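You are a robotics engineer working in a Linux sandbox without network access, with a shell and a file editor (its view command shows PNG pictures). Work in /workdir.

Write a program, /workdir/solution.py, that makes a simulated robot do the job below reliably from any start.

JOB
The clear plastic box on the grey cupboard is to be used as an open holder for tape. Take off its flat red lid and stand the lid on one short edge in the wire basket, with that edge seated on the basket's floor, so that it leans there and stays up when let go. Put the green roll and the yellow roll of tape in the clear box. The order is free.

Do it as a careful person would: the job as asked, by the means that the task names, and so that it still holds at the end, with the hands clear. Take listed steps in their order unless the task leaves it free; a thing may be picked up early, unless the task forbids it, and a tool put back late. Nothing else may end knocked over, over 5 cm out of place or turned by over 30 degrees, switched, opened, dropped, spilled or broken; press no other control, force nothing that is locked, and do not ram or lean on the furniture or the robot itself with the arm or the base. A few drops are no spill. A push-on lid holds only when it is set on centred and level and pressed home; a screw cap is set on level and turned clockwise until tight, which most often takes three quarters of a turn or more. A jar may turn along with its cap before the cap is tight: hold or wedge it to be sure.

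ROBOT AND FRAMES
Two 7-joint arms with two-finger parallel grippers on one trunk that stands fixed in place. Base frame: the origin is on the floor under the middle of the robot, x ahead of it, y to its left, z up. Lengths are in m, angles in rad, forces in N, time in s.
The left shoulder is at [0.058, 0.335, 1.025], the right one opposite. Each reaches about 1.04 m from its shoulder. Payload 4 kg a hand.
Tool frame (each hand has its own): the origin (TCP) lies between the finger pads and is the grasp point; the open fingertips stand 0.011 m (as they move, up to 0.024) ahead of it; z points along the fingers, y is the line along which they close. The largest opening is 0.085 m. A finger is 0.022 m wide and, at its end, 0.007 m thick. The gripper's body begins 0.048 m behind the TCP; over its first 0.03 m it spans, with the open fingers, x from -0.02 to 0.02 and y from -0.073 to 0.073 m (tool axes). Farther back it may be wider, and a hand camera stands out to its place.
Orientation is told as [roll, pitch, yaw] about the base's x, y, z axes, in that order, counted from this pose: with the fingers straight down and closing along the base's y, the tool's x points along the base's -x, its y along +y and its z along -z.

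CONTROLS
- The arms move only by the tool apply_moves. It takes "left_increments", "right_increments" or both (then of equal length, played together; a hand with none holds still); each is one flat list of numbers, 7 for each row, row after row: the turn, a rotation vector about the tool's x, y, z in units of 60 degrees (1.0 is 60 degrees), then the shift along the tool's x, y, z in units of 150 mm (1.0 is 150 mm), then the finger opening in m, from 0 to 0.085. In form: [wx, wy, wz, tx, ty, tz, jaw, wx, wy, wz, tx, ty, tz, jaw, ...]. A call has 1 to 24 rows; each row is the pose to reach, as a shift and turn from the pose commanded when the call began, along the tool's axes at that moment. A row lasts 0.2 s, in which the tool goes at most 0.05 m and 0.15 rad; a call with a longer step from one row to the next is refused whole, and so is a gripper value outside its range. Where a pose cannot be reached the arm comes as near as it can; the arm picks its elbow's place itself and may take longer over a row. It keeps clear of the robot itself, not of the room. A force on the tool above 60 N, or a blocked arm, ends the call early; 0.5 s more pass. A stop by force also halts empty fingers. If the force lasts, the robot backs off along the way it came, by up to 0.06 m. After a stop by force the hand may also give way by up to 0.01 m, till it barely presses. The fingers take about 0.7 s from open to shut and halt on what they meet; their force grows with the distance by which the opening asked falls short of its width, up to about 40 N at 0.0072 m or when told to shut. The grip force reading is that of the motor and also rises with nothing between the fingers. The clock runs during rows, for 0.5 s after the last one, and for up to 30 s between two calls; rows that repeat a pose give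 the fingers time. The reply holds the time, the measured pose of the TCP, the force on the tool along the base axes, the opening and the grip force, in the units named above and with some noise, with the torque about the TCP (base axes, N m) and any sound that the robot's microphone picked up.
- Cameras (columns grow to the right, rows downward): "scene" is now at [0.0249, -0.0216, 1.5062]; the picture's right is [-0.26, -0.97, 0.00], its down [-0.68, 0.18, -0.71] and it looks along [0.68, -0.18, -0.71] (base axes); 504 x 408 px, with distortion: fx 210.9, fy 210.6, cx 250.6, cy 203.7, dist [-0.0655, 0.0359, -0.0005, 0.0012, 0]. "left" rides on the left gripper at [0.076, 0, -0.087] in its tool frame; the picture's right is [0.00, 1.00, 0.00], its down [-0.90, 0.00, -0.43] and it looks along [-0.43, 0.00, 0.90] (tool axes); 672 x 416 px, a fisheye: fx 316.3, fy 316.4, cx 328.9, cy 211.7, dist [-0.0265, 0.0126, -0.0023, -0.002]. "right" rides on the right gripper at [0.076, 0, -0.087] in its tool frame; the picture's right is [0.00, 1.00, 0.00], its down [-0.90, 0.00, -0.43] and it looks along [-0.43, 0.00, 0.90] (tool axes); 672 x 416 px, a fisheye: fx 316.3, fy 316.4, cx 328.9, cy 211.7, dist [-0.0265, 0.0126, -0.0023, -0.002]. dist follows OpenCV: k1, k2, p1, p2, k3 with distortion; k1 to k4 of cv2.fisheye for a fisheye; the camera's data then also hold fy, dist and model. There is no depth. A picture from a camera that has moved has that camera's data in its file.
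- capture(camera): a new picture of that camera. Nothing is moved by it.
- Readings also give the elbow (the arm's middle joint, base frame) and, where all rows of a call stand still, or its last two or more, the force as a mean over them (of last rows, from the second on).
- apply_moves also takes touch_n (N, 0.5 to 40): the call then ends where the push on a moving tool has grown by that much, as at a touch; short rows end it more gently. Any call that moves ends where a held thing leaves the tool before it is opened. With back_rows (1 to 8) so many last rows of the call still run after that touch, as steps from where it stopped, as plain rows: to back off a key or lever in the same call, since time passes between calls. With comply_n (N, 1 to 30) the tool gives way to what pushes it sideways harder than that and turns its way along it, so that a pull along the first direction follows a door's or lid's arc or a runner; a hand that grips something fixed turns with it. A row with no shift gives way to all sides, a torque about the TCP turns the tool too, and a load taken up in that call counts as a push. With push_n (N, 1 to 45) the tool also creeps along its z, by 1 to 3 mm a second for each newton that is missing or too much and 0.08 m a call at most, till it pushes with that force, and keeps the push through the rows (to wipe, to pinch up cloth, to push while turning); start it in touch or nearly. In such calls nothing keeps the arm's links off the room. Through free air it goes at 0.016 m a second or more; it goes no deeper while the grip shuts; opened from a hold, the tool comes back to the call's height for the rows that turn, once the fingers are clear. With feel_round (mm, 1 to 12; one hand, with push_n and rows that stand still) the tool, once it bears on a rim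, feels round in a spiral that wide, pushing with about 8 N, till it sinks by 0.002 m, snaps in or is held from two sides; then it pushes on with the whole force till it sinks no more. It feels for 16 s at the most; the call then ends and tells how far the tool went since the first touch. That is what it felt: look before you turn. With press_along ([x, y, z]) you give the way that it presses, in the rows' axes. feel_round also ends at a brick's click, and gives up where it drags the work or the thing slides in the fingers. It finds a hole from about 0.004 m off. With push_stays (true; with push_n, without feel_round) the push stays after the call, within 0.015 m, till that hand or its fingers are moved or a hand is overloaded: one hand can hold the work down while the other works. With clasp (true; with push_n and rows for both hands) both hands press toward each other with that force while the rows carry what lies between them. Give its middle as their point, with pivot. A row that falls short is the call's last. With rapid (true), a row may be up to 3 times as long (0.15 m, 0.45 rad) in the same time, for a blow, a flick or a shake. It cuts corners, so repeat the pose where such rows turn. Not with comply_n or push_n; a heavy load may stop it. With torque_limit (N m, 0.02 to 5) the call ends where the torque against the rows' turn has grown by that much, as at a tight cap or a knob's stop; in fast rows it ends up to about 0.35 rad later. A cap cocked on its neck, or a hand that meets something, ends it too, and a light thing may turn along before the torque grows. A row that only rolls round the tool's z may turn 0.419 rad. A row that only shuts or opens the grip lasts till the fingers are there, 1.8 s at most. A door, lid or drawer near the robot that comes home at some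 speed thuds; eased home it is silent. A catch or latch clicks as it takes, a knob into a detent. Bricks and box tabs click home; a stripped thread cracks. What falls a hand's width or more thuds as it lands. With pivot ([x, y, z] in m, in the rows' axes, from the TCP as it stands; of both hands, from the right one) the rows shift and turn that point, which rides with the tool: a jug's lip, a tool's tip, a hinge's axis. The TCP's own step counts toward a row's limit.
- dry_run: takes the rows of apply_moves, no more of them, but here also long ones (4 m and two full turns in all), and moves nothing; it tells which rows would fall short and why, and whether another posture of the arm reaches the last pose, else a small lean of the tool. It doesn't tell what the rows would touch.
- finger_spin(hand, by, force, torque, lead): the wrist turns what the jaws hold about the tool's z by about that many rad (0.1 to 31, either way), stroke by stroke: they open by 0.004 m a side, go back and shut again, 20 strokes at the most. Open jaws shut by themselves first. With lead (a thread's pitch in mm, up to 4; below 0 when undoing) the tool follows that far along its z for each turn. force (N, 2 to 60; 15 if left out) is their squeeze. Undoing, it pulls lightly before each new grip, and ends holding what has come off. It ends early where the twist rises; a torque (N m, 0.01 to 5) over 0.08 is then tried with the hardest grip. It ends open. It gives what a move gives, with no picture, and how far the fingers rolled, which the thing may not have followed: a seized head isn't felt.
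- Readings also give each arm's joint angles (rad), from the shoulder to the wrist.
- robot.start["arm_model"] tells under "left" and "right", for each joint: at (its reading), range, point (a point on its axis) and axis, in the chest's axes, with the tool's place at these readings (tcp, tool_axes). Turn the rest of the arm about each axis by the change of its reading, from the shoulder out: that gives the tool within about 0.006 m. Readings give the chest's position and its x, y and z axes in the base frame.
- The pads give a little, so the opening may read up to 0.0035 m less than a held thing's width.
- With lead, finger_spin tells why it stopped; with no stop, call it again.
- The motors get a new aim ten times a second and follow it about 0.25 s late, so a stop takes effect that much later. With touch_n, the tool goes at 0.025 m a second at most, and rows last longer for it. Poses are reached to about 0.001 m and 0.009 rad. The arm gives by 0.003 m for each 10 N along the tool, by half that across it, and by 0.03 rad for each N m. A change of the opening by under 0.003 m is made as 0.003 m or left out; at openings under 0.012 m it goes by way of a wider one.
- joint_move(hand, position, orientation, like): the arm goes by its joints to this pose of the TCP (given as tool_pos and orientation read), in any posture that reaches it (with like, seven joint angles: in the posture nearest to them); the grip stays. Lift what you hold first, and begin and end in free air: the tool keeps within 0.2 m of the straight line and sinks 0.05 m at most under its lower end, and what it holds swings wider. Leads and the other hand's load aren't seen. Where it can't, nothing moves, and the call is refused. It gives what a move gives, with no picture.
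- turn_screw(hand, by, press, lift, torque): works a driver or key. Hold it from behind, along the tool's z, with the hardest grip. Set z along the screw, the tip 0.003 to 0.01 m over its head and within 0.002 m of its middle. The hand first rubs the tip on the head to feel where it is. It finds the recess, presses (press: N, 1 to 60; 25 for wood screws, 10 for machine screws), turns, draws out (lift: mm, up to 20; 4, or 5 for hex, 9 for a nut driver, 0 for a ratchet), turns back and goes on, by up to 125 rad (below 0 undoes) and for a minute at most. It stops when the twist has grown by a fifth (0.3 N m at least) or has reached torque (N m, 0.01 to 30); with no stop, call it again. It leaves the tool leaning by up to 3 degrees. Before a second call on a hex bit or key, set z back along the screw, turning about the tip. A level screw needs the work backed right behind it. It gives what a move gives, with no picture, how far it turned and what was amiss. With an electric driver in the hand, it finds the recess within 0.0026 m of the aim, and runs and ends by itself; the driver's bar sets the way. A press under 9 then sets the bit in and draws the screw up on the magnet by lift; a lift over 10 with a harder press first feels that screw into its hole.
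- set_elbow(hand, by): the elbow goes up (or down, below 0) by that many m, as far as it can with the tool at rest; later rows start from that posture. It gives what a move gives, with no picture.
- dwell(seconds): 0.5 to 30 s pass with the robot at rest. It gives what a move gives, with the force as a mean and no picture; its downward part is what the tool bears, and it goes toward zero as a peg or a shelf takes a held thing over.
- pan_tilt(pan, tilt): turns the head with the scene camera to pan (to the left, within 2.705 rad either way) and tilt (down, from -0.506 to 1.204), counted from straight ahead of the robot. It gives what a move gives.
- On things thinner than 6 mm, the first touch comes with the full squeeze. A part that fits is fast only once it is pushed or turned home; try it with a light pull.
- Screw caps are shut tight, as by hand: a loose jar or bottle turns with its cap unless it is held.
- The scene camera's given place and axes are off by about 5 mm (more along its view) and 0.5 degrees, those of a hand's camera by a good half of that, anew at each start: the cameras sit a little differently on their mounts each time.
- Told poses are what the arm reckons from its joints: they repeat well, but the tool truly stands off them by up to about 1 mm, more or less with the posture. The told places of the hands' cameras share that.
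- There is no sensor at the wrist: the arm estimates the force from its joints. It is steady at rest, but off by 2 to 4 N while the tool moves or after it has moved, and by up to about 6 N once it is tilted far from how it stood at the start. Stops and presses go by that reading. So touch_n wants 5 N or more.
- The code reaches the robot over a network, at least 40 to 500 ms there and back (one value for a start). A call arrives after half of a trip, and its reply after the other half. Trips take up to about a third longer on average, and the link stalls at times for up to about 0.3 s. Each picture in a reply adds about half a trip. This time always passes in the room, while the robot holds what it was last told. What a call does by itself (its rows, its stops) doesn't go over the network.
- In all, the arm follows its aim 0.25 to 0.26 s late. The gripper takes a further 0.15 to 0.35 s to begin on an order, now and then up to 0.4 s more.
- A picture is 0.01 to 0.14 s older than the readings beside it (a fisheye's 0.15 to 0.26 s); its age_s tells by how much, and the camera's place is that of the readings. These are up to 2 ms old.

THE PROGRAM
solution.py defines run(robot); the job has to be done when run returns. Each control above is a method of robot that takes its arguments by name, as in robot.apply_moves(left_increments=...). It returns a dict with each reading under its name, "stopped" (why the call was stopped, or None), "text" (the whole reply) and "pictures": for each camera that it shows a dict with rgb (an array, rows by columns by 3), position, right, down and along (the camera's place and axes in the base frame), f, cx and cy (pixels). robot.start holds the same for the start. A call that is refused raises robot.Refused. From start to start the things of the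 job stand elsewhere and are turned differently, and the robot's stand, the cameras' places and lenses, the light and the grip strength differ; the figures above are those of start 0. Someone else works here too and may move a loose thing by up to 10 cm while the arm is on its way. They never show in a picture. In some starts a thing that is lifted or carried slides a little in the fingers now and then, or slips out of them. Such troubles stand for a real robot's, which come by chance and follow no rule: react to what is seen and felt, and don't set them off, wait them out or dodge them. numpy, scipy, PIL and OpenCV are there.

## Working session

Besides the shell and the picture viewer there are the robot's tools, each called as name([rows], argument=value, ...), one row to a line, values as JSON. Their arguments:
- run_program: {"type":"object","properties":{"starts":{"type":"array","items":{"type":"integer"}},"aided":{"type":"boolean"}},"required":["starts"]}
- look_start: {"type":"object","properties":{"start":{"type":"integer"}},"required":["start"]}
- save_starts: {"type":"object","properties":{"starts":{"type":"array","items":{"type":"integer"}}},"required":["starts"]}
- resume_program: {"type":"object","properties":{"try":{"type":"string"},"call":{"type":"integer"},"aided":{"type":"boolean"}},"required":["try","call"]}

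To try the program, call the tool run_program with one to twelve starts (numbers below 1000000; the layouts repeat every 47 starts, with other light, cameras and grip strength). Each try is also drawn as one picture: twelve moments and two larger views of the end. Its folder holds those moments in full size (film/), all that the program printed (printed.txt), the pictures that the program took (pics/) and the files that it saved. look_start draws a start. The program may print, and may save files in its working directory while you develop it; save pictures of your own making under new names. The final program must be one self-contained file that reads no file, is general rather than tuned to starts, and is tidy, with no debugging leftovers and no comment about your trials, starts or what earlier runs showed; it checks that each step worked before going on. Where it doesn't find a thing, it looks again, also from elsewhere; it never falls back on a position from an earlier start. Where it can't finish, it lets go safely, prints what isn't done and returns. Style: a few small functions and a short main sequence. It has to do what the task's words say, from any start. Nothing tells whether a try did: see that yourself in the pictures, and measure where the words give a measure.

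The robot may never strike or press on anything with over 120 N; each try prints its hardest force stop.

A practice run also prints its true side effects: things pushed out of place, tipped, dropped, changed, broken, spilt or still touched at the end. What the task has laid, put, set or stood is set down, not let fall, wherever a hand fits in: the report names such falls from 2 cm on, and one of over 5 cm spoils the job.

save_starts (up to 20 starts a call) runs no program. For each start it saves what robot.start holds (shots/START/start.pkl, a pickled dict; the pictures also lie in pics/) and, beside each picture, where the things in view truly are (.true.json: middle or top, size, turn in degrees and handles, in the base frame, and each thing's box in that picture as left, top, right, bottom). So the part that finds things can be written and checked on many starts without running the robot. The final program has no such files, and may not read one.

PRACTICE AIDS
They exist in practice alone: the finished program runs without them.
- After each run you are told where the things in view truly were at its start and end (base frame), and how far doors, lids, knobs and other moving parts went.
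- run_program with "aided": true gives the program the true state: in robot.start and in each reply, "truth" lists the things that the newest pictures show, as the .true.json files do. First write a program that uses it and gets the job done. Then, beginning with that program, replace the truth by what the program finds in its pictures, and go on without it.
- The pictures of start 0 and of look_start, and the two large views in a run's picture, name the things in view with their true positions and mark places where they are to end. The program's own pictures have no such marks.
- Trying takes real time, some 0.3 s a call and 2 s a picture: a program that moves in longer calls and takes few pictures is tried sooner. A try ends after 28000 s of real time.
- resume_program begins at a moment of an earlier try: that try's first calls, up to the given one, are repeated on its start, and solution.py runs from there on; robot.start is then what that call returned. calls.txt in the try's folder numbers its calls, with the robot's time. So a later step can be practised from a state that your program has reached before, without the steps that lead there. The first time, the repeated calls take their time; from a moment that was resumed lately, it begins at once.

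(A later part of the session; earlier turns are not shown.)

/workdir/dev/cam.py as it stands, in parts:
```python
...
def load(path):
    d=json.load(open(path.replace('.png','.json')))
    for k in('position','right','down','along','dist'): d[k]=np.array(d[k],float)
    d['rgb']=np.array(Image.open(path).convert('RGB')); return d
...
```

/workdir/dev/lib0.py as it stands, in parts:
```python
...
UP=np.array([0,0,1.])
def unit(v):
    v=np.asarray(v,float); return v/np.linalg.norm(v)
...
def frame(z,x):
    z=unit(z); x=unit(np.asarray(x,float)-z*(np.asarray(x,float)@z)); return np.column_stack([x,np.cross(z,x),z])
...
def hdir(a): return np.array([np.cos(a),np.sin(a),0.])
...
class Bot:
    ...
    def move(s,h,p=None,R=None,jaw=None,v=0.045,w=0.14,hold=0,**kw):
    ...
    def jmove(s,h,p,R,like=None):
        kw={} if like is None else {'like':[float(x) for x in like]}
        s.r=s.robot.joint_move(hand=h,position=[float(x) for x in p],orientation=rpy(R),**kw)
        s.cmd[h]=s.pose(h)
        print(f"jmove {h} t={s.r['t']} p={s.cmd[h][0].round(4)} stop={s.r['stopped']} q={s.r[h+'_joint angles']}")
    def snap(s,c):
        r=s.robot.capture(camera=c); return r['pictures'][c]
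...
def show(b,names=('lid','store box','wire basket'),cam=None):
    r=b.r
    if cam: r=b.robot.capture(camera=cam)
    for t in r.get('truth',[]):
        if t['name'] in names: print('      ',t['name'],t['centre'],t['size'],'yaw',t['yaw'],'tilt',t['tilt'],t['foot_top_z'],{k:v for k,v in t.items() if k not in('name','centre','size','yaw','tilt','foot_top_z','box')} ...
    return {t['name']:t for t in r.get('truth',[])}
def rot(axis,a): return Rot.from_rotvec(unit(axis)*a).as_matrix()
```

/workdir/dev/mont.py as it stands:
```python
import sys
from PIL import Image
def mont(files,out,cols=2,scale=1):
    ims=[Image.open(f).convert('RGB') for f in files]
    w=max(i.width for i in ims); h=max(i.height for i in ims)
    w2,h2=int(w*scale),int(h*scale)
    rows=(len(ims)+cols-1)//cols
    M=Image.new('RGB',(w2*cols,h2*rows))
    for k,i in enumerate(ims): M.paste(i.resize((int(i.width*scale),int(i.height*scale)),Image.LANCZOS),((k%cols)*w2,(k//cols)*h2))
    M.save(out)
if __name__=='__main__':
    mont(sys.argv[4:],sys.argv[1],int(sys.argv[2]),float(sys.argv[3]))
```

```bash
cd /workdir; which gcc cc g++ clang; python3 -c "import numba" ; python3 -c "import matplotlib; print('mpl')"; python3 - <<'E'
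import pickle,numpy as np
np.set_printoptions(precision=2,suppress=True,linewidth=200)
for s in range(34):
    d=pickle.load(open(f'shots/{s}/start.pkl','rb'))
    print(s,np.array(d['left_joint angles']),np.array(d['right_joint angles']),np.array(d['left_orientation']),np.array(d['right_orientation']), d['pictures']['left']['f'], d['pictures']['scene']['f'],d['pictures']['left']['rgb'].shape)
E
```

```text
0 [-0.29  0.35 -1.01  1.43  0.3   1.51  2.44] [-0.42  0.4  -1.21  1.43  0.37  1.57  2.38] [ 0. -0.  0.] [0. 0. 0.] 316.3 210.9 (416, 672, 3)
1 [-0.05  0.09  0.56  1.62 -0.05  1.44 -2.52] [ 0.87  0.41  0.01  1.1  -0.01  1.63  2.28] [ 0.  0. -0.] [-0.  0. -0.] 316.3 213.3 (416, 672, 3)
2 [-0.    0.32 -0.67  1.29  0.2   1.59  2.5 ] [-0.49  0.2  -1.    1.42  0.17  1.61  2.66] [0. 0. 0.] [ 0. -0.  0.] 316.3 208.3 (416, 672, 3)
3 [ 0.    0.28 -0.6   1.31  0.15  1.6   2.56] [-0.73  0.57 -1.46  1.43  0.57  1.63  2.47] [0. 0. 0.] [0. 0. 0.] 316.3 234.1 (416, 672, 3)
4 [ 0.58  0.05  0.04  1.38 -0.    1.71  2.59] [ 0.58  0.1  -0.01  1.39  0.    1.66  2.54] [0. 0. 0.] [ 0.  0. -0.] 316.3 225.3 (416, 672, 3)
5 [ 0.53  0.09 -0.06  1.33  0.01  1.72  2.56] [-0.76  0.58 -1.5   1.44  0.58  1.64  2.47] [ 0.  0. -0.] [ 0. -0.  0.] 316.3 253.4 (416, 672, 3)
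6 [ 0.51  0.09 -0.08  1.35  0.01  1.71  2.55] [-0.15  0.26 -0.71  1.47  0.17  1.48  2.58] [-0.  0.  0.] [0. 0. 0.] 316.3 224.5 (416, 672, 3)
7 [0.59 0.09 0.01 1.34 0.   1.71 2.56] [-0.26  0.19 -0.72  1.45  0.12  1.55  2.68] [ 0. -0.  0.] [ 0. -0. -0.] 316.3 234.3 (416, 672, 3)
8 [-0.    0.22 -0.5   1.37  0.1   1.58  2.65] [-0.26  0.25 -0.82  1.38  0.18  1.6   2.61] [0. 0. 0.] [0.   0.   0.01] 316.3 210.7 (416, 672, 3)
9 [ 0.07  0.2  -0.38  1.5   0.07  1.46  2.69] [-0.08  0.25 -0.64  1.33  0.15  1.61  2.6 ] [0. 0. 0.] [-0. -0.  0.] 316.3 210.3 (416, 672, 3)
10 [-0.29  0.15 -0.71  1.33  0.1   1.69  2.75] [-0.27  0.31 -0.93  1.43  0.25  1.52  2.5 ] [ 0.  0. -0.] [-0. -0.  0.] 316.3 219.4 (416, 672, 3)
11 [ 0.25  0.32 -0.37  1.21  0.12  1.63  2.54] [ 0.36  0.08 -0.24  1.4   0.02  1.66  2.54] [0. 0. 0.] [0. 0. 0.] 316.3 221.1 (416, 672, 3)
12 [-0.21  0.26 -0.81  1.31  0.18  1.65  2.58] [-0.16  0.25 -0.72  1.39  0.17  1.56  2.59] [-0.  0.  0.] [0. 0. 0.] 316.3 261.6 (416, 672, 3)
13 [ 0.06  0.33 -0.6   1.32  0.18  1.55  2.5 ] [ 2.22 -0.53  1.59  1.53  0.53  1.6   2.53] [0. 0. 0.] [ 0.  0. -0.] 316.3 200.3 (416, 672, 3)
14 [-0.01  0.31 -0.66  1.33  0.19  1.56  2.51] [-0.4   0.38 -1.13  1.52  0.34  1.46  2.4 ] [0. 0. 0.] [0. 0. 0.] 316.3 244.4 (416, 672, 3)
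15 [-0.71  0.53 -1.67  1.47  0.53  1.71  2.25] [-0.07  0.24 -0.62  1.37  0.14  1.57  2.61] [0. 0. 0.] [ 0.  0. -0.] 316.3 212.1 (416, 672, 3)
16 [-0.06  0.3   0.64  1.36 -0.18  1.54 -2.46] [ 0.88  0.41  0.04  1.31 -0.02  1.42  2.3 ] [0. 0. 0.] [0. 0. 0.] 316.3 211.7 (416, 672, 3)
17 [ 0.66  0.21 -0.04  1.21  0.01  1.72  2.44] [-0.47  0.28 -1.06  1.53  0.24  1.48  2.54] [ 0. -0.  0.] [0. 0. 0.] 316.3 268.6 (416, 672, 3)
18 [-0.13  0.31 -0.77  1.43  0.22  1.49  2.51] [-0.18  0.33 -0.84  1.48  0.24  1.45  2.48] [ 0. -0. -0.] [-0.  0.  0.] 316.3 268.4 (416, 672, 3)
19 [-0.08  0.23 -0.6   1.4   0.13  1.55  2.63] [-0.39  0.26 -0.99  1.37  0.22  1.63  2.57] [ 0. -0.  0.] [ 0.  0. -0.] 316.3 207.4 (416, 672, 3)
20 [ 0.04  0.29 -0.56  1.4   0.16  1.49  2.54] [ 2.21 -0.58  1.24  1.59  0.55  1.74  2.21] [ 0. -0. -0.] [ 0. -0. -0.] 316.3 200.6 (416, 672, 3)
21 [-0.24  0.29 -0.84  1.51  0.22  1.43  2.53] [-0.05  0.27 -0.65  1.28  0.16  1.64  2.58] [0. 0. 0.] [0. 0. 0.] 316.3 212.3 (416, 672, 3)
22 [ 2.27 -0.62  1.23  1.58  0.59  1.76  2.15] [ 0.37  0.38 -0.31  1.15  0.12  1.63  2.49] [-0.  0.  0.] [0. 0. 0.] 316.3 223.4 (416, 672, 3)
23 [ 0.31  0.38 -0.37  1.27  0.14  1.52  2.48] [ 2.29 -0.49  1.46  1.62  0.48  1.57  2.3 ] [0. 0. 0.] [ 0. -0. -0.] 316.3 205.2 (416, 672, 3)
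24 [ 0.49  0.14 -0.16  1.38  0.02  1.62  2.49] [-0.55  0.37 -1.27  1.52  0.36  1.51  2.42] [0. 0. 0.] [0. 0. 0.] 316.3 200.1 (416, 672, 3)
25 [ 0.57  0.2  -0.13  1.34  0.02  1.6   2.44] [-0.39  0.28 -1.02  1.4   0.24  1.59  2.53] [0. 0. 0.] [0. 0. 0.] 316.3 242.7 (416, 672, 3)
26 [ 0.16  0.23 -0.34  1.29  0.08  1.64  2.65] [-0.23  0.32 -0.9   1.42  0.25  1.52  2.48] [0. 0. 0.] [-0.  0.  0.] 316.3 200.4 (416, 672, 3)
27 [-0.74  0.42 -1.23  1.46  0.39  1.53  2.67] [ 0.26  0.35 -0.41  1.23  0.13  1.58  2.5 ] [ 0. -0. -0.] [ 0.    0.   -0.01] 316.3 204.0 (416, 672, 3)
28 [-0.06  0.35 -0.74  1.44  0.24  1.44  2.46] [-0.01  0.26 -0.57  1.35  0.14  1.58  2.6 ] [0. 0. 0.] [ 0.  0. -0.] 316.3 225.7 (416, 672, 3)
29 [ 0.32  0.38 -0.38  1.21  0.14  1.57  2.47] [-0.71  0.31 -1.33  1.54  0.3   1.53  2.52] [0. 0. 0.] [ 0. -0.  0.] 316.3 217.6 (416, 672, 3)
30 [ 0.13  0.33 -0.54  1.27  0.17  1.58  2.5 ] [-0.16  0.22 -0.68  1.31  0.13  1.66  2.64] [ 0. -0.  0.] [ 0. -0.  0.] 316.3 208.1 (416, 672, 3)
31 [ 0.41  0.13 -0.24  1.34  0.03  1.68  2.5 ] [-0.54  0.36 -0.96  1.45  0.3   1.49  2.73] [ 0.  0. -0.] [0. 0. 0.] 316.3 200.6 (416, 672, 3)
32 [-0.14  0.13 -0.51  1.45  0.06  1.57  2.77] [-0.29  0.34 -0.97  1.5   0.28  1.45  2.46] [-0.  0. -0.] [-0.  0.  0.] 316.3 197.1 (416, 672, 3)
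33 [ 0.49  0.14 -0.16  1.37  0.02  1.64  2.49] [-0.55  0.4  -1.33  1.45  0.39  1.59  2.38] [0. 0. 0.] [0. 0. 0.] 316.3 217.0 (416, 672, 3)which: no gcc in (/usr/local/sbin:/usr/local/bin:/usr/sbin:/usr/bin:/sbin:/bin)
which: no cc in (/usr/local/sbin:/usr/local/bin:/usr/sbin:/usr/bin:/sbin:/bin)
which: no g++ in (/usr/local/sbin:/usr/local/bin:/usr/sbin:/usr/bin:/sbin:/bin)
which: no clang in (/usr/local/sbin:/usr/local/bin:/usr/sbin:/usr/bin:/sbin:/bin)
Traceback (most recent call last):
  File "<string>", line 1, in <module>
    import numba
ModuleNotFoundError: No module named 'numba'
Traceback (most recent call last):
  File "<string>", line 1, in <module>
    import matplotlib; print('mpl')
    ^^^^^^^^^^^^^^^^^
ModuleNotFoundError: No module named 'matplotlib'
```

```bash
cd /workdir; python3 - <<'E'
import pickle,numpy as np
from scipy.spatial.transform import Rotation as Rot
np.set_printoptions(precision=4,suppress=True,linewidth=200)
for s in (0,13):
  d=pickle.load(open(f'shots/{s}/start.pkl','rb'))
  for h in('left','right'):
    m=d['arm_model'][h]; R=np.eye(3); t=np.zeros(3)
    print(h)
    for q,p,a in zip(m['at'],m['point'],m['axis']):
        p=np.array(p);a=np.array(a)
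        print('  ',R@p+t,R@a)
        Ri=Rot.from_rotvec(-q*a/np.linalg.norm(a)).as_matrix(); t=t+R@(p-Ri@p); R=R@Ri
    print(R@np.array(m['tcp'])+t,(R@np.array(m['tool_axes']).T).T.tolist().__repr__()[:0],(R@np.array(m['tool_axes']).T).T)
E
```

```text
left
   [ 0.06    0.33   -0.1284] [ 0.  0. -1.]
   [0.06   0.3353 0.    ] [0. 1. 0.]
   [0.06   0.3418 0.2104] [-0.0001 -0.      1.    ]
   [0.0601 0.3354 0.4207] [0. 1. 0.]
   [0.06   0.329  0.6291] [-0.0001 -0.0001  1.    ]
   [0.06   0.3288 0.735 ] [ 0.  1. -0.]
   [0.0599 0.3286 0.9025] [-0.0002 -0.      1.    ]
[0.0598 0.3286 1.0445]  [[-1.     -0.     -0.0002]
 [ 0.     -1.     -0.    ]
 [-0.0002 -0.      1.    ]]
right
   [ 0.06   -0.33   -0.1284] [0. 0. 1.]
   [ 0.06   -0.3354  0.    ] [0.0001 1.     0.    ]
   [ 0.0601 -0.3418  0.2104] [-0.  0. -1.]
   [ 0.0601 -0.3354  0.4208] [ 0.0001  1.     -0.    ]
   [ 0.0601 -0.329   0.6292] [ 0. -0. -1.]
   [ 0.06   -0.3287  0.7351] [ 0.0001  1.     -0.    ]
   [ 0.0601 -0.3286  0.9026] [ 0.     -0.0001 -1.    ]
[ 0.0601 -0.3286  1.0446]  [[-1.      0.0001 -0.    ]
 [-0.0001 -1.      0.0001]
 [-0.      0.0001  1.    ]]
left
   [ 0.06    0.33   -0.1284] [ 0.  0. -1.]
   [0.06   0.3354 0.    ] [-0.  1.  0.]
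   [0.06   0.3418 0.2104] [0. 0. 1.]
   [0.06   0.3354 0.4208] [0.0001 1.     0.    ]
   [0.06   0.329  0.6292] [-0.  0.  1.]
   [0.0601 0.3288 0.7351] [0.0001 1.     0.    ]
   [0.06   0.3286 0.9025] [0.0001 0.     1.    ]
[0.06   0.3286 1.0446]  [[-1.      0.0002  0.0001]
 [-0.0002 -1.      0.    ]
 [ 0.0001  0.      1.    ]]
right
   [ 0.06   -0.33   -0.1284] [0. 0. 1.]
   [ 0.06   -0.3354  0.    ] [0.0001 1.     0.    ]
   [ 0.06   -0.3417  0.2104] [-0. -0. -1.]
   [ 0.06   -0.3354  0.4207] [ 0.0001  1.0001 -0.    ]
   [ 0.06   -0.3289  0.6291] [-0.0001 -0.     -1.    ]
   [ 0.0601 -0.3287  0.7351] [ 0.0001  1.     -0.    ]
   [ 0.0602 -0.3286  0.9025] [-0.0001 -0.     -1.    ]
[ 0.0603 -0.3287  1.0446]  [[-1.      0.      0.0001]
 [-0.     -1.      0.    ]
 [ 0.0001  0.      1.    ]]
```

```bash
cd /workdir; cat >> dev/lib0.py <<'E'
SH={'left':np.array([0.06,0.33,1.025]),'right':np.array([0.06,-0.33,1.025])}
SG={'left':np.array([-1,1,1,1,1,1,1]),'right':np.array([1,1,-1,1,-1,1,-1])}
L1,L2,L3=0.4208,0.3143,0.3095
LIM=np.array([3.054,2.199,3.054,2.53,3.054,2.042,3.054])
def _zy(Rp,d,flip=False):
    l=Rp.T@d; a=np.arctan2(l[1],l[0]); b=np.arccos(np.clip(l[2],-1,1))
    if flip: a,b=a-np.pi*np.sign(a),-b
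    ca,sa,cb,sb=np.cos(a),np.sin(a),np.cos(b),np.sin(b)
    return a,b,Rp@np.array([[ca*cb,-sa,ca*sb],[sa*cb,ca,sa*sb],[-sb,0,cb]])
def ik(h,p,R,sw,flip):
    W=p-L3*R[:,2]; v=W-SH[h]; D=np.linalg.norm(v)
    if D>L1+L2-1e-4: return None
    v=v/D; a=(L1*L1-L2*L2+D*D)/(2*D); r=np.sqrt(max(L1*L1-a*a,0))
    up=unit(UP-v*v[2]); out=np.cross(up,v)*(1 if h=='left' else -1)
    E=SH[h]+a*v+r*(np.cos(sw)*up+np.sin(sw)*out)
    q1,q2,Ra=_zy(np.eye(3),unit(E-SH[h])); q3,q4,Rb=_zy(Ra,unit(W-E)); q5,q6,Rc=_zy(Rb,R[:,2],flip)
    x=Rc.T@(-R[:,0]); q7=np.arctan2(x[1],x[0])
    return np.array([q1,q2,q3,q4,q5,q6,q7])*SG[h]
def posture(h,poses,sws=(0,0.3,0.6,-0.3,0.9)):
    best=None
    for sw in sws:
        for flip in(False,True):
            Q=[ik(h,p,R,sw,flip) for p,R in poses]
            if any(q is None for q in Q): return None
            Q=np.unwrap(np.array(Q),axis=0)
            m=min((LIM-np.abs(Q)).min(),0.7)-0.3*abs(sw-0.2)
            if best is None or m>best[0]: best=(m,Q[0],sw,flip)
    return best
def goto(b,h,p,R,then=()):
    m=posture(h,[(p,R)]+list(then))
    print('  posture',None if m is None else (round(m[0],2),m[1].round(2),m[2:]))
    b.jmove(h,p,R,m[1])
E
cat > dev/e8.py <<'E'
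def run(robot):
    b=Bot(robot)
    T={t['name']:t for t in robot.start['truth']}
    c=np.array(T['lid']['centre']); a=np.radians(T['lid']['yaw']); u=hdir(a); n=hdir(a-np.pi/2)
    h='right'
    tl=np.radians(20); z=u*np.cos(tl)-UP*np.sin(tl); R=frame(z,UP)
    g=c-0.052*u; g[2]=0.822
    goto(b,h,g-0.07*u+0.12*UP,R,[(g,R)])
    b.move(h,g-0.07*u+0.02*UP,R,jaw=0.085); show(b,cam=h)
    b.move(h,g,R,v=0.006); show(b,cam=h)
    b.move(h,jaw=0.0,hold=1); show(b,cam=h)
    h='left'
    tl=np.radians(10)
    z=n*np.cos(tl)-UP*np.sin(tl)
    R=frame(z,u)
    tip=c-n*(0.049-0.0095)+0.0*u; tip[2]=0.859
    g=tip-z*0.0237
    goto(b,h,g-0.06*n+0.12*UP,R,[(g,R)])
    b.move(h,g-0.03*n,R,v=0.02,jaw=0.03); show(b,cam=h)
    b.move(h,g,R,v=0.005); show(b,cam=h)
    b.move(h,jaw=0.0,hold=1); show(b,cam=h)
    for k in range(8):
        b.move(h,b.cmd[h][0]+0.003*UP,v=0.0015,hold=2); print('   other',b.r['right_wrist_force'],b.r['right_ft_torque'],[l for l in b.r['text'].split('\n') if 'ound' in l]); show(b,('lid','store box'))
    show(b,cam=h)
    b.move(h,b.cmd[h][0]+0.04*UP,v=0.005,hold=2); show(b,cam=h); b.snap('scene'); b.snap('right')
E
cat dev/lib0.py dev/e8.py > solution.py
```

```text
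(no output)
```

run_program(starts=[13], aided=true)

```text
start 13: the program ran to its end; ended at 51 s after 27 calls; force stops 0; side effects: store box is still touched; store box/cap is still touched; picture: runs/010_start13/film.png
truly, at the start (base frame, m): store box middle [0.78, -0.094, 0.83], turned 43.0 degrees; lid middle [0.78, -0.094, 0.859], turned 43.0 degrees; wire basket middle [0.876, 0.01, 0.83], turned 136.0 degrees; insulating tape middle [0.615, -0.105, 0.809], turned -49.0 degrees; insulating tape middle [0.544, -0.203, 0.809], turned 36.0 degrees
truly, at the end (base frame, m): store box middle [0.778, -0.087, 0.848], turned 43.0 degrees; lid middle [0.778, -0.09, 0.88], turned 43.0 degrees; wire basket middle [0.876, 0.01, 0.83], turned 136.0 degrees; insulating tape middle [0.615, -0.105, 0.809], turned -49.0 degrees; insulating tape middle [0.544, -0.203, 0.809], turned 36.0 degrees; cleaner timer dial middle [0.942, 0.186, 0.862], turned to 0.0 degrees (shut 0.0, open 150.0); ultrasonic cleaner middle [1.028, 0.153, 0.861], turned -137.0 degrees; cleaner lid middle [1.034, 0.147, 0.926], turned to -0.0 degrees (shut 0.0, open 105.0); ultrasonic cleaner cord middle [1.087, -0.022, 0.836]; ultrasonic cleaner plug middle [1.105, -0.075, 0.98], turned -137.0 degrees
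truly, parts that move: cleaner timer dial turns from 0 (shut) to 150 (open) degrees: 0 at the start, 0 to 0 on the way, 0 at the end; cleaner lid turns from 0 (shut) to 105 (open) degrees: -0 at the start, -0 to -0 on the way, -0 at the end; right low cupboard door turns from 0 (shut) to 108 (open) degrees: 0 at the start, 0 to 0 on the way, 0 at the end
7374 -0.0488  0.878 ] err=0.0032 ae=0.011 F=[5.7, 8.0, -11.3] T=[0.38, -0.02, -1.24] w=0.0177 gf=40.9 stop=None q=[0.099, 1.131, -0.354, 1.648, 0.604, -0.901, -1.506]
   other [-4.9, -3.1, 12.4] [0.77, 0.47, -0.44] []
       store box [0.782, -0.092, 0.841] [0.162, 0.09, 0.061] yaw 43.0 tilt 3 [0.806, 0.876] {}
       lid [0.781, -0.094, 0.873] [0.17, 0.098, 0.017] yaw 43.0 tilt 3 [0.861, 0.885] {}
move left t=45.6 p=[ 0.738  -0.0487  0.8803] err=0.0040 ae=0.013 F=[4.9, 7.8, -11.8] T=[0.54, 0.2, -1.26] w=0.0177 gf=41.0 stop=None q=[0.098, 1.124, -0.356, 1.646, 0.606, -0.888, -1.51]
   other [-5.1, -1.6, 14.3] [0.68, 0.48, -0.69] []
       store box [0.782, -0.092, 0.843] [0.162, 0.09, 0.061] yaw 43.0 tilt 3 [0.808, 0.879] {}
       lid [0.782, -0.094, 0.875] [0.17, 0.098, 0.017] yaw 43.0 tilt 3 [0.862, 0.887] {}
move left t=47.2 p=[ 0.7374 -0.0488  0.8815] err=0.0057 ae=0.016 F=[6.2, 7.6, -13.1] T=[0.52, 0.08, -1.17] w=0.0181 gf=40.9 stop=None q=[0.099, 1.117, -0.356, 1.649, 0.6, -0.881, -1.508]
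   other [-5.0, -1.9, 14.4] [0.76, 0.43, -0.5] []
       store box [0.782, -0.092, 0.844] [0.162, 0.09, 0.061] yaw 43.0 tilt 4 [0.808, 0.88] {}
       lid [0.781, -0.093, 0.876] [0.17, 0.098, 0.017] yaw 43.0 tilt 4 [0.863, 0.889] {}
       store box [0.782, -0.092, 0.844] [0.162, 0.09, 0.061] yaw 43.0 tilt 4 [0.808, 0.88] {}
       lid [0.781, -0.093, 0.876] [0.17, 0.098, 0.017] yaw 43.0 tilt 4 [0.863, 0.889] {}
       wire basket [0.876, 0.01, 0.83] [0.124, 0.077, 0.06] yaw 136.0 tilt 0 [0.8, 0.86] {}
move left t=50.6 p=[ 0.7339 -0.0457  0.8908] err=0.0365 ae=0.107 F=[3.8, 6.5, -2.0] T=[0.16, 0.16, -1.0] w=0.0184 gf=40.8 stop=stopped in row 11 (left hand): the arm was blocked; the commanded pose is now the measured one q=[0.108, 1.033, -0.349, 1.665, 0.595, -0.74, -1.543]
   TEXT t: 50.6 | left_tool_pos: [0.7339, -0.0457, 0.8908] | left_orientation: [1.292, 0.026, -2.393] | left_wrist_force: [3.8, 6.5, -2.0] | left_mean force: [9.87, 2.45, -16.38] | left_ft_torque: [0.16, 0.16, -1.0] | left_grip_width: 0.0184 | left_gripper_force: 40.8 | left_joint angles: [0.108, 1.033, -0.349, 1.665, 0.595, -0.74, -1.543] | left_elbow: [0.4191, 0.2971, 1.2421] | right_tool_pos: [0.7412, -0.1231, 0.8365] | rig
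       store box [0.778, -0.087, 0.849] [0.162, 0.09, 0.061] yaw 43.0 tilt 6 [0.81, 0.889] {}
       lid [0.778, -0.09, 0.881] [0.17, 0.098, 0.017] yaw 43.0 tilt 6 [0.865, 0.897] {}
       wire basket [0.876, 0.01, 0.83] [0.124, 0.077, 0.06] yaw 136.0 tilt 0 [0.8, 0.86] {}
```

```bash
cd /workdir; grep -v basket runs/010_start13/printed.txt | sed 's/\[0.162, 0.09, 0.061\]//; s/\[0.17, 0.098, 0.017\]//; s/ q=.*//' | cut -c1-200 | head -64; python3 dev/mont.py m.png 3 1 $(ls runs/010_start13/pics/*.png | tail -11 | sed -n '2,4p;5p;7,11p')
```

```text
  posture (np.float64(0.55), array([-0.4 ,  0.8 , -0.43,  1.95,  1.03, -0.72, -0.21]), (0.3, True))
jmove right t=8.7 p=[ 0.6908 -0.1776  0.9418] stop=None
move right t=10.0 p=[ 0.6911 -0.1767  0.8418] err=0.0006 ae=0.005 F=[-4.2, -1.1, 2.5] T=[-0.15, 0.01, -0.4] w=0.0851 gf=0.1 stop=None
       store box [0.78, -0.094, 0.83]  yaw 43.0 tilt 0 [0.8, 0.861] {}
       lid [0.78, -0.094, 0.859]  yaw 43.0 tilt 0 [0.851, 0.868] {}
move right t=13.4 p=[ 0.7423 -0.1284  0.8227] err=0.0013 ae=0.005 F=[-3.8, -1.9, 1.2] T=[-0.08, -0.09, -0.31] w=0.0851 gf=0.0 stop=None
       store box [0.78, -0.094, 0.83]  yaw 43.0 tilt 0 [0.8, 0.861] {}
       lid [0.78, -0.094, 0.859]  yaw 43.0 tilt 0 [0.851, 0.868] {}
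move right t=15.4 p=[ 0.7422 -0.1285  0.8229] err=0.0013 ae=0.005 F=[-3.2, -1.5, 0.9] T=[-0.03, -0.03, -0.33] w=0.0775 gf=40.4 stop=None
       store box [0.78, -0.093, 0.831]  yaw 43.0 tilt 0 [0.8, 0.861] {}
       lid [0.78, -0.093, 0.86]  yaw 43.0 tilt 0 [0.851, 0.868] {}
  posture (np.float64(0.62), array([-0.02,  0.84, -0.41,  1.88,  0.64, -0.85, -1.59]), (0.3, True))
jmove left t=28.1 p=[ 0.6958 -0.0041  0.9825] stop=None
move left t=30.1 p=[ 0.7169 -0.027   0.864 ] err=0.0013 ae=0.005 F=[5.3, 4.7, 2.6] T=[0.17, 0.39, -1.05] w=0.03 gf=0.0 stop=None
       store box [0.78, -0.093, 0.83]  yaw 43.0 tilt 0 [0.8, 0.861] {}
       lid [0.78, -0.093, 0.86]  yaw 43.0 tilt 0 [0.851, 0.868] {}
move left t=32.0 p=[ 0.7373 -0.0488  0.8634] err=0.0008 ae=0.004 F=[4.2, 4.3, 2.8] T=[0.07, 0.48, -0.99] w=0.03 gf=0.0 stop=None
       store box [0.78, -0.093, 0.83]  yaw 43.0 tilt 0 [0.8, 0.861] {}
       lid [0.78, -0.093, 0.86]  yaw 43.0 tilt 0 [0.851, 0.868] {}
move left t=34.3 p=[ 0.7374 -0.0489  0.8638] err=0.0011 ae=0.003 F=[1.6, 6.3, 1.2] T=[0.17, 0.24, -1.02] w=0.0181 gf=41.3 stop=None
       store box [0.781, -0.093, 0.832]  yaw 42.0 tilt 0 [0.801, 0.862] {}
       lid [0.781, -0.094, 0.861]  yaw 42.0 tilt 1 [0.852, 0.87] {}
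move left t=36.1 p=[ 0.7378 -0.0488  0.8665] err=0.0011 ae=0.005 F=[3.9, 6.0, -3.7] T=[0.29, 0.25, -1.22] w=0.0181 gf=40.5 stop=None
   other [-3.0, -2.9, 5.9] [0.52, 0.22, -0.42] []
       store box [0.781, -0.093, 0.834]  yaw 43.0 tilt 1 [0.803, 0.865] {}
       lid [0.781, -0.093, 0.863]  yaw 43.0 tilt 1 [0.853, 0.873] {}
move left t=37.6 p=[ 0.7374 -0.0487  0.8692] err=0.0007 ae=0.007 F=[5.5, 5.1, -7.9] T=[0.41, 0.02, -1.06] w=0.0181 gf=40.9 stop=None
   other [-3.7, -2.7, 7.1] [0.81, 0.17, -0.44] []
       store box [0.781, -0.093, 0.836]  yaw 43.0 tilt 1 [0.805, 0.868] {}
       lid [0.781, -0.093, 0.866]  yaw 43.0 tilt 1 [0.855, 0.876] {}
move left t=39.2 p=[ 0.7373 -0.0488  0.8726] err=0.0009 ae=0.007 F=[3.3, 5.3, -5.3] T=[0.22, 0.03, -1.05] w=0.0177 gf=40.7 stop=None
   other [-2.3, -1.2, 6.5] [0.55, 0.4, -0.58] []
       store box [0.781, -0.093, 0.836]  yaw 42.0 tilt 2 [0.802, 0.87] {}
       lid [0.781, -0.094, 0.868]  yaw 42.0 tilt 3 [0.857, 0.879] {}
move left t=40.8 p=[ 0.7373 -0.0482  0.8745] err=0.0007 ae=0.008 F=[3.8, 6.7, -7.1] T=[0.28, -0.01, -1.12] w=0.0177 gf=40.7 stop=None
   other [-3.5, -1.2, 8.7] [0.61, 0.4, -0.58] []
       store box [0.781, -0.092, 0.838]  yaw 43.0 tilt 2 [0.804, 0.872] {}
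       lid [0.781, -0.093, 0.87]  yaw 43.0 tilt 3 [0.858, 0.881] {}
move left t=42.4 p=[ 0.7375 -0.0484  0.8761] err=0.0021 ae=0.008 F=[4.5, 7.1, -9.1] T=[0.35, 0.01, -1.17] w=0.0177 gf=40.7 stop=None
   other [-2.3, -1.9, 10.4] [0.64, 0.53, -0.41] []
       store box [0.782, -0.093, 0.84]  yaw 42.0 tilt 3 [0.805, 0.874] {}
       lid [0.781, -0.094, 0.871]  yaw 43.0 tilt 3 [0.859, 0.883] {}
move left t=44.0 p=[ 0.7374 -0.0488  0.878 ] err=0.0032 ae=0.011 F=[5.7, 8.0, -11.3] T=[0.38, -0.02, -1.24] w=0.0177 gf=40.9 stop=None
   other [-4.9, -3.1, 12.4] [0.77, 0.47, -0.44] []
       store box [0.782, -0.092, 0.841]  yaw 43.0 tilt 3 [0.806, 0.876] {}
       lid [0.781, -0.094, 0.873]  yaw 43.0 tilt 3 [0.861, 0.885] {}
move left t=45.6 p=[ 0.738  -0.0487  0.8803] err=0.0040 ae=0.013 F=[4.9, 7.8, -11.8] T=[0.54, 0.2, -1.26] w=0.0177 gf=41.0 stop=None
   other [-5.1, -1.6, 14.3] [0.68, 0.48, -0.69] []
       store box [0.782, -0.092, 0.843]  yaw 43.0 tilt 3 [0.808, 0.879] {}
       lid [0.782, -0.094, 0.875]  yaw 43.0 tilt 3 [0.862, 0.887] {}
move left t=47.2 p=[ 0.7374 -0.0488  0.8815] err=0.0057 ae=0.016 F=[6.2, 7.6, -13.1] T=[0.52, 0.08, -1.17] w=0.0181 gf=40.9 stop=None
   other [-5.0, -1.9, 14.4] [0.76, 0.43, -0.5] []
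       store box [0.782, -0.092, 0.844]  yaw 43.0 tilt 4 [0.808, 0.88] {}
       lid [0.781, -0.093, 0.876]  yaw 43.0 tilt 4 [0.863, 0.889] {}
       store box [0.782, -0.092, 0.844]  yaw 43.0 tilt 4 [0.808, 0.88] {}
       lid [0.781, -0.093, 0.876]  yaw 43.0 tilt 4 [0.863, 0.889] {}
move left t=50.6 p=[ 0.7339 -0.0457  0.8908] err=0.0365 ae=0.107 F=[3.8, 6.5, -2.0] T=[0.16, 0.16, -1.0] w=0.0184 gf=40.8 stop=stopped in row 11 (left hand): the arm was blocked; the commanded pose is
   TEXT t: 50.6 | left_tool_pos: [0.7339, -0.0457, 0.8908] | left_orientation: [1.292, 0.026, -2.393] | left_wrist_force: [3.8, 6.5, -2.0] | left_mean force: [9.87, 2.45, -16.38] | left_ft_torque: [0.
       store box [0.778, -0.087, 0.849]  yaw 43.0 tilt 6 [0.81, 0.889] {}
       lid [0.778, -0.09, 0.881]  yaw 43.0 tilt 6 [0.865, 0.897] {}
```

View /workdir/m.png

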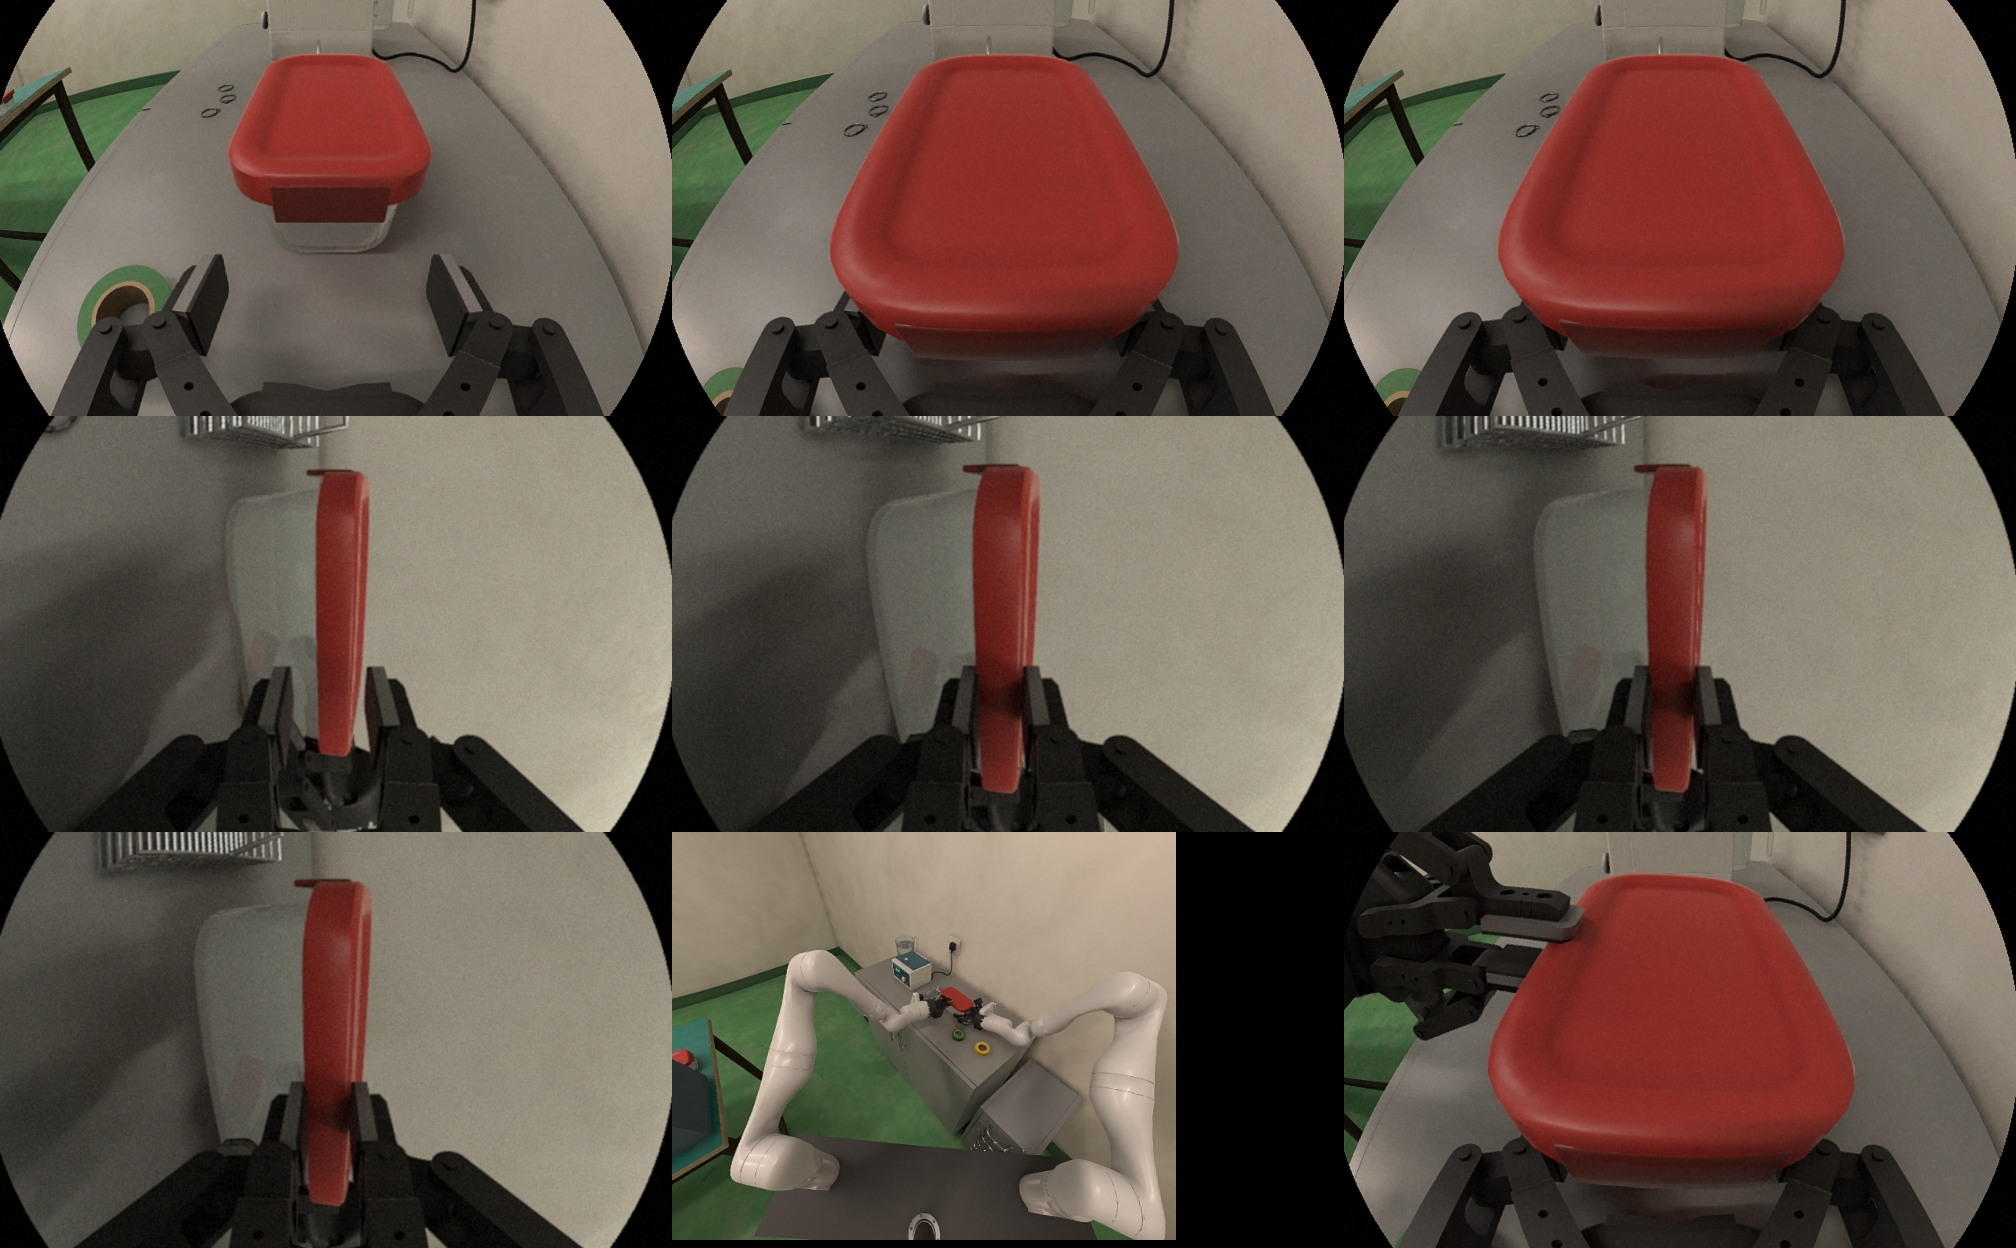

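```bash
cd /workdir; cat runs/010_start13/calls.txt | tr '\n' ';'; cat > dev/e9.py <<'E'
def run(robot):
    b=Bot(robot); b.jaw={'left':0.0,'right':0.0}
    T=show(b,cam='left')
    c=np.array(T['lid']['centre']); a=np.radians(T['lid']['yaw']); u=hdir(a); n=hdir(a-np.pi/2)
    h='left'
    def rep():
        print('   other',b.r['right_wrist_force'],b.r['right_ft_torque'],[l for l in b.r['text'].split('\n') if 'ound' in l]); show(b,('lid','store box'))
    b.move(h,b.cmd[h][0]+0.009*UP,v=0.0015,hold=2); rep()
    piv=c-0.046*n+0.009*UP
    for k in range(4):
        Q=rot(np.cross(n,UP),np.radians(3)); p,R=b.cmd[h]
        b.move(h,piv+Q@(p-piv),Q@R,w=0.02,hold=2); rep()
    show(b,cam=h); b.snap('right')
    for k in range(3):
        b.move(h,b.cmd[h][0]-0.003*n,v=0.0015,hold=2); rep()
    b.move(h,b.cmd[h][0]+0.04*UP,v=0.005,hold=2); rep(); show(b,cam=h); b.snap('scene'); b.snap('right')
E
cat dev/lib0.py dev/e9.py > solution.py
```

```text
1 8.7 s joint_move;2 10.0 s apply_moves;3 10.1 s capture;4 13.4 s apply_moves;5 13.5 s capture;6 15.4 s apply_moves;7 15.5 s capture;8 28.1 s joint_move;9 30.1 s apply_moves;10 30.2 s capture;11 32.0 s apply_moves;12 32.1 s capture;13 34.3 s apply_moves;14 34.4 s capture;15 36.1 s apply_moves;16 37.6 s apply_moves;17 39.2 s apply_moves;18 40.8 s apply_moves;19 42.4 s apply_moves;20 44.0 s apply_moves;21 45.6 s apply_moves;22 47.2 s apply_moves;23 47.3 s capture;24 50.6 s apply_moves;25 50.7 s capture;26 50.9 s capture;27 51.0 s capture;
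```

resume_program(try="runs/010_start13", call=14, aided=true)

```text
start 13: the program ran to its end; ended at 52 s after 15 calls; force stops 0; side effects: store box is still touched; store box/cap is still touched; picture: runs/011_start13/film.png
truly, at the start (base frame, m): store box middle [0.78, -0.094, 0.83], turned 43.0 degrees; lid middle [0.78, -0.094, 0.859], turned 43.0 degrees; wire basket middle [0.876, 0.01, 0.83], turned 136.0 degrees; insulating tape middle [0.615, -0.105, 0.809], turned -49.0 degrees; insulating tape middle [0.544, -0.203, 0.809], turned 36.0 degrees
truly, at the end (base frame, m): store box middle [0.778, -0.086, 0.845], turned 43.0 degrees; lid middle [0.777, -0.088, 0.876], turned 43.0 degrees; wire basket middle [0.876, 0.01, 0.83], turned 136.0 degrees; insulating tape middle [0.615, -0.105, 0.809], turned -49.0 degrees; insulating tape middle [0.544, -0.203, 0.809], turned 36.0 degrees; cleaner timer dial middle [0.942, 0.186, 0.862], turned to 0.0 degrees (shut 0.0, open 150.0); ultrasonic cleaner middle [1.028, 0.153, 0.861], turned -137.0 degrees; ultrasonic cleaner cord middle [1.087, -0.022, 0.836]; cleaner lid middle [1.034, 0.147, 0.926], turned to -0.0 degrees (shut 0.0, open 105.0); ultrasonic cleaner plug middle [1.105, -0.075, 0.98], turned -137.0 degrees
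truly, parts that move: cleaner timer dial turns from 0 (shut) to 150 (open) degrees: 0 at the start, 0 to 0 on the way, 0 at the end; cleaner lid turns from 0 (shut) to 105 (open) degrees: -0 at the start, -0 to -0 on the way, -0 at the end; right low cupboard door turns from 0 (shut) to 108 (open) degrees: 0 at the start, 0 to 0 on the way, 0 at the end
6.0 tilt 0 [0.8, 0.86] {}
move left t=45.3 p=[ 0.7357 -0.0463  0.8691] err=0.0005 ae=0.012 F=[5.8, 5.3, -4.5] T=[0.71, 0.53, -1.51] w=0.0167 gf=40.8 stop=None q=[0.072, 1.293, -0.375, 1.597, 0.674, -1.166, -1.447]
   other [-1.3, -1.0, 7.6] [0.36, 0.16, -0.15] []
       store box [0.781, -0.092, 0.838] [0.162, 0.09, 0.061] yaw 43.0 tilt 2 [0.804, 0.872] {}
       lid [0.78, -0.092, 0.87] [0.17, 0.098, 0.017] yaw 43.0 tilt 0 [0.861, 0.879] {}
move left t=46.9 p=[ 0.7339 -0.0445  0.8689] err=0.0008 ae=0.011 F=[6.6, 3.3, -5.6] T=[0.6, 0.33, -1.26] w=0.0167 gf=40.8 stop=None q=[0.068, 1.293, -0.375, 1.606, 0.672, -1.173, -1.443]
   other [-2.8, 0.2, 7.5] [0.44, 0.03, -0.14] []
       store box [0.78, -0.09, 0.838] [0.162, 0.09, 0.061] yaw 43.0 tilt 2 [0.804, 0.872] {}
       lid [0.779, -0.091, 0.87] [0.17, 0.098, 0.017] yaw 43.0 tilt 0 [0.861, 0.879] {}
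move left t=48.5 p=[ 0.7321 -0.0426  0.8688] err=0.0011 ae=0.010 F=[8.1, 2.2, -5.6] T=[0.68, 0.28, -1.19] w=0.0167 gf=41.0 stop=None q=[0.065, 1.293, -0.377, 1.614, 0.672, -1.182, -1.436]
   other [-5.7, 0.9, 7.8] [0.37, -0.02, -0.09] []
       store box [0.778, -0.088, 0.837] [0.162, 0.09, 0.061] yaw 43.0 tilt 2 [0.803, 0.872] {}
       lid [0.777, -0.088, 0.87] [0.17, 0.098, 0.017] yaw 43.0 tilt 1 [0.86, 0.879] {}
move left t=51.8 p=[ 0.732  -0.0421  0.8796] err=0.0298 ae=0.086 F=[4.8, 5.0, -1.7] T=[0.47, 0.07, -1.09] w=0.0167 gf=40.8 stop=stopped in row 11 (left hand): the arm was blocked; the commanded pose is now the measured one q=[0.072, 1.211, -0.365, 1.653, 0.641, -1.086, -1.447]
   TEXT t: 51.8 | left_tool_pos: [0.732, -0.0421, 0.8796] | left_orientation: [1.525, 0.021, -2.393] | left_wrist_force: [4.8, 5.0, -1.7] | left_mean force: [11.33, 2.71, -13.22] | left_ft_torque: [0.47, 0.07, -1.09] | left_grip_width: 0.0167 | left_gripper_force: 40.8 | left_joint angles: [0.072, 1.211, -0.365, 1.653, 0.641, -1.086, -1.447] | left_elbow: [0.4531, 0.308, 1.175] | right_tool_pos: [0.7403, -0.1216, 0.8341] | rig
   other [-3.1, -1.1, 4.9] [0.09, 0.51, -0.48] []
       store box [0.778, -0.086, 0.845] [0.162, 0.09, 0.061] yaw 43.0 tilt 4 [0.808, 0.882] {}
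       lid [0.777, -0.088, 0.877] [0.17, 0.098, 0.017] yaw 43.0 tilt 3 [0.864, 0.89] {}
       store box [0.778, -0.086, 0.845] [0.162, 0.09, 0.061] yaw 43.0 tilt 4 [0.808, 0.882] {}
       lid [0.777, -0.088, 0.877] [0.17, 0.098, 0.017] yaw 43.0 tilt 3 [0.863, 0.89] {}
       wire basket [0.876, 0.01, 0.83] [0.124, 0.077, 0.06] yaw 136.0 tilt 0 [0.8, 0.86] {}
```

```bash
cd /workdir; cat > dev/pr.sh <<'E'
#!/bin/bash
grep -v "TEXT" $1/printed.txt | sed 's/\[0.162, 0.09, 0.061\]//; s/\[0.17, 0.098, 0.017\]//; s/\[0.124, 0.077, 0.06\]//; s/ q=.*//; s/ {}//; s/stop=None//' | cut -c1-220
E
chmod +x dev/pr.sh; dev/pr.sh runs/011_start13 | grep -v basket | head -26; python3 dev/mont.py m.png 2 1.4 $(ls runs/011_start13/pics/*.png | tail -5 | grep -v scene)
```

```text
       store box [0.781, -0.093, 0.832]  yaw 42.0 tilt 0 [0.801, 0.863]
       lid [0.781, -0.094, 0.861]  yaw 42.0 tilt 1 [0.852, 0.87]
move left t=37.0 p=[ 0.7375 -0.049   0.8731] err=0.0002 ae=0.008 F=[4.1, 5.3, -6.6] T=[0.18, 0.06, -1.12] w=0.0177 gf=40.0 
   other [-3.0, -2.5, 6.9] [0.59, 0.38, -0.6] []
       store box [0.782, -0.093, 0.837]  yaw 42.0 tilt 2 [0.802, 0.871]
       lid [0.781, -0.094, 0.868]  yaw 42.0 tilt 3 [0.857, 0.88]
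move left t=38.6 p=[ 0.7373 -0.0487  0.8718] err=0.0003 ae=0.008 F=[3.1, 5.9, -5.0] T=[0.56, 0.06, -1.01] w=0.0177 gf=41.3 
   other [-1.9, -4.5, 6.5] [0.54, 0.24, -0.25] []
       store box [0.782, -0.093, 0.837]  yaw 42.0 tilt 2 [0.803, 0.871]
       lid [0.781, -0.094, 0.868]  yaw 42.0 tilt 2 [0.857, 0.879]
move left t=40.2 p=[ 0.7371 -0.0485  0.8706] err=0.0007 ae=0.008 F=[2.5, 4.6, -4.9] T=[0.58, 0.26, -0.96] w=0.0173 gf=41.1 
   other [-1.2, -2.9, 6.3] [0.42, 0.17, -0.4] []
       store box [0.782, -0.093, 0.837]  yaw 42.0 tilt 2 [0.803, 0.871]
       lid [0.781, -0.094, 0.869]  yaw 42.0 tilt 1 [0.859, 0.879]
move left t=41.8 p=[ 0.7366 -0.0478  0.8699] err=0.0012 ae=0.014 F=[2.9, 5.7, -4.5] T=[0.71, 0.49, -1.27] w=0.0167 gf=40.1 
   other [-0.8, -3.7, 5.6] [0.57, 0.03, -0.1] []
       store box [0.782, -0.093, 0.837]  yaw 43.0 tilt 2 [0.804, 0.871]
       lid [0.781, -0.094, 0.869]  yaw 43.0 tilt 1 [0.86, 0.879]
move left t=43.4 p=[ 0.7369 -0.048   0.8686] err=0.0012 ae=0.017 F=[3.5, 5.7, -5.1] T=[0.78, 0.49, -1.4] w=0.0167 gf=40.6 
   other [-1.0, -1.7, 7.3] [0.26, 0.15, -0.44] []
       store box [0.782, -0.094, 0.837]  yaw 42.0 tilt 2 [0.804, 0.871]
       lid [0.781, -0.094, 0.869]  yaw 42.0 tilt 1 [0.86, 0.879]
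       store box [0.782, -0.094, 0.838]  yaw 42.0 tilt 2 [0.804, 0.871]
       lid [0.781, -0.094, 0.87]  yaw 42.0 tilt 1 [0.86, 0.879]
move left t=45.3 p=[ 0.7357 -0.0463  0.8691] err=0.0005 ae=0.012 F=[5.8, 5.3, -4.5] T=[0.71, 0.53, -1.51] w=0.0167 gf=40.8 
   other [-1.3, -1.0, 7.6] [0.36, 0.16, -0.15] []
```

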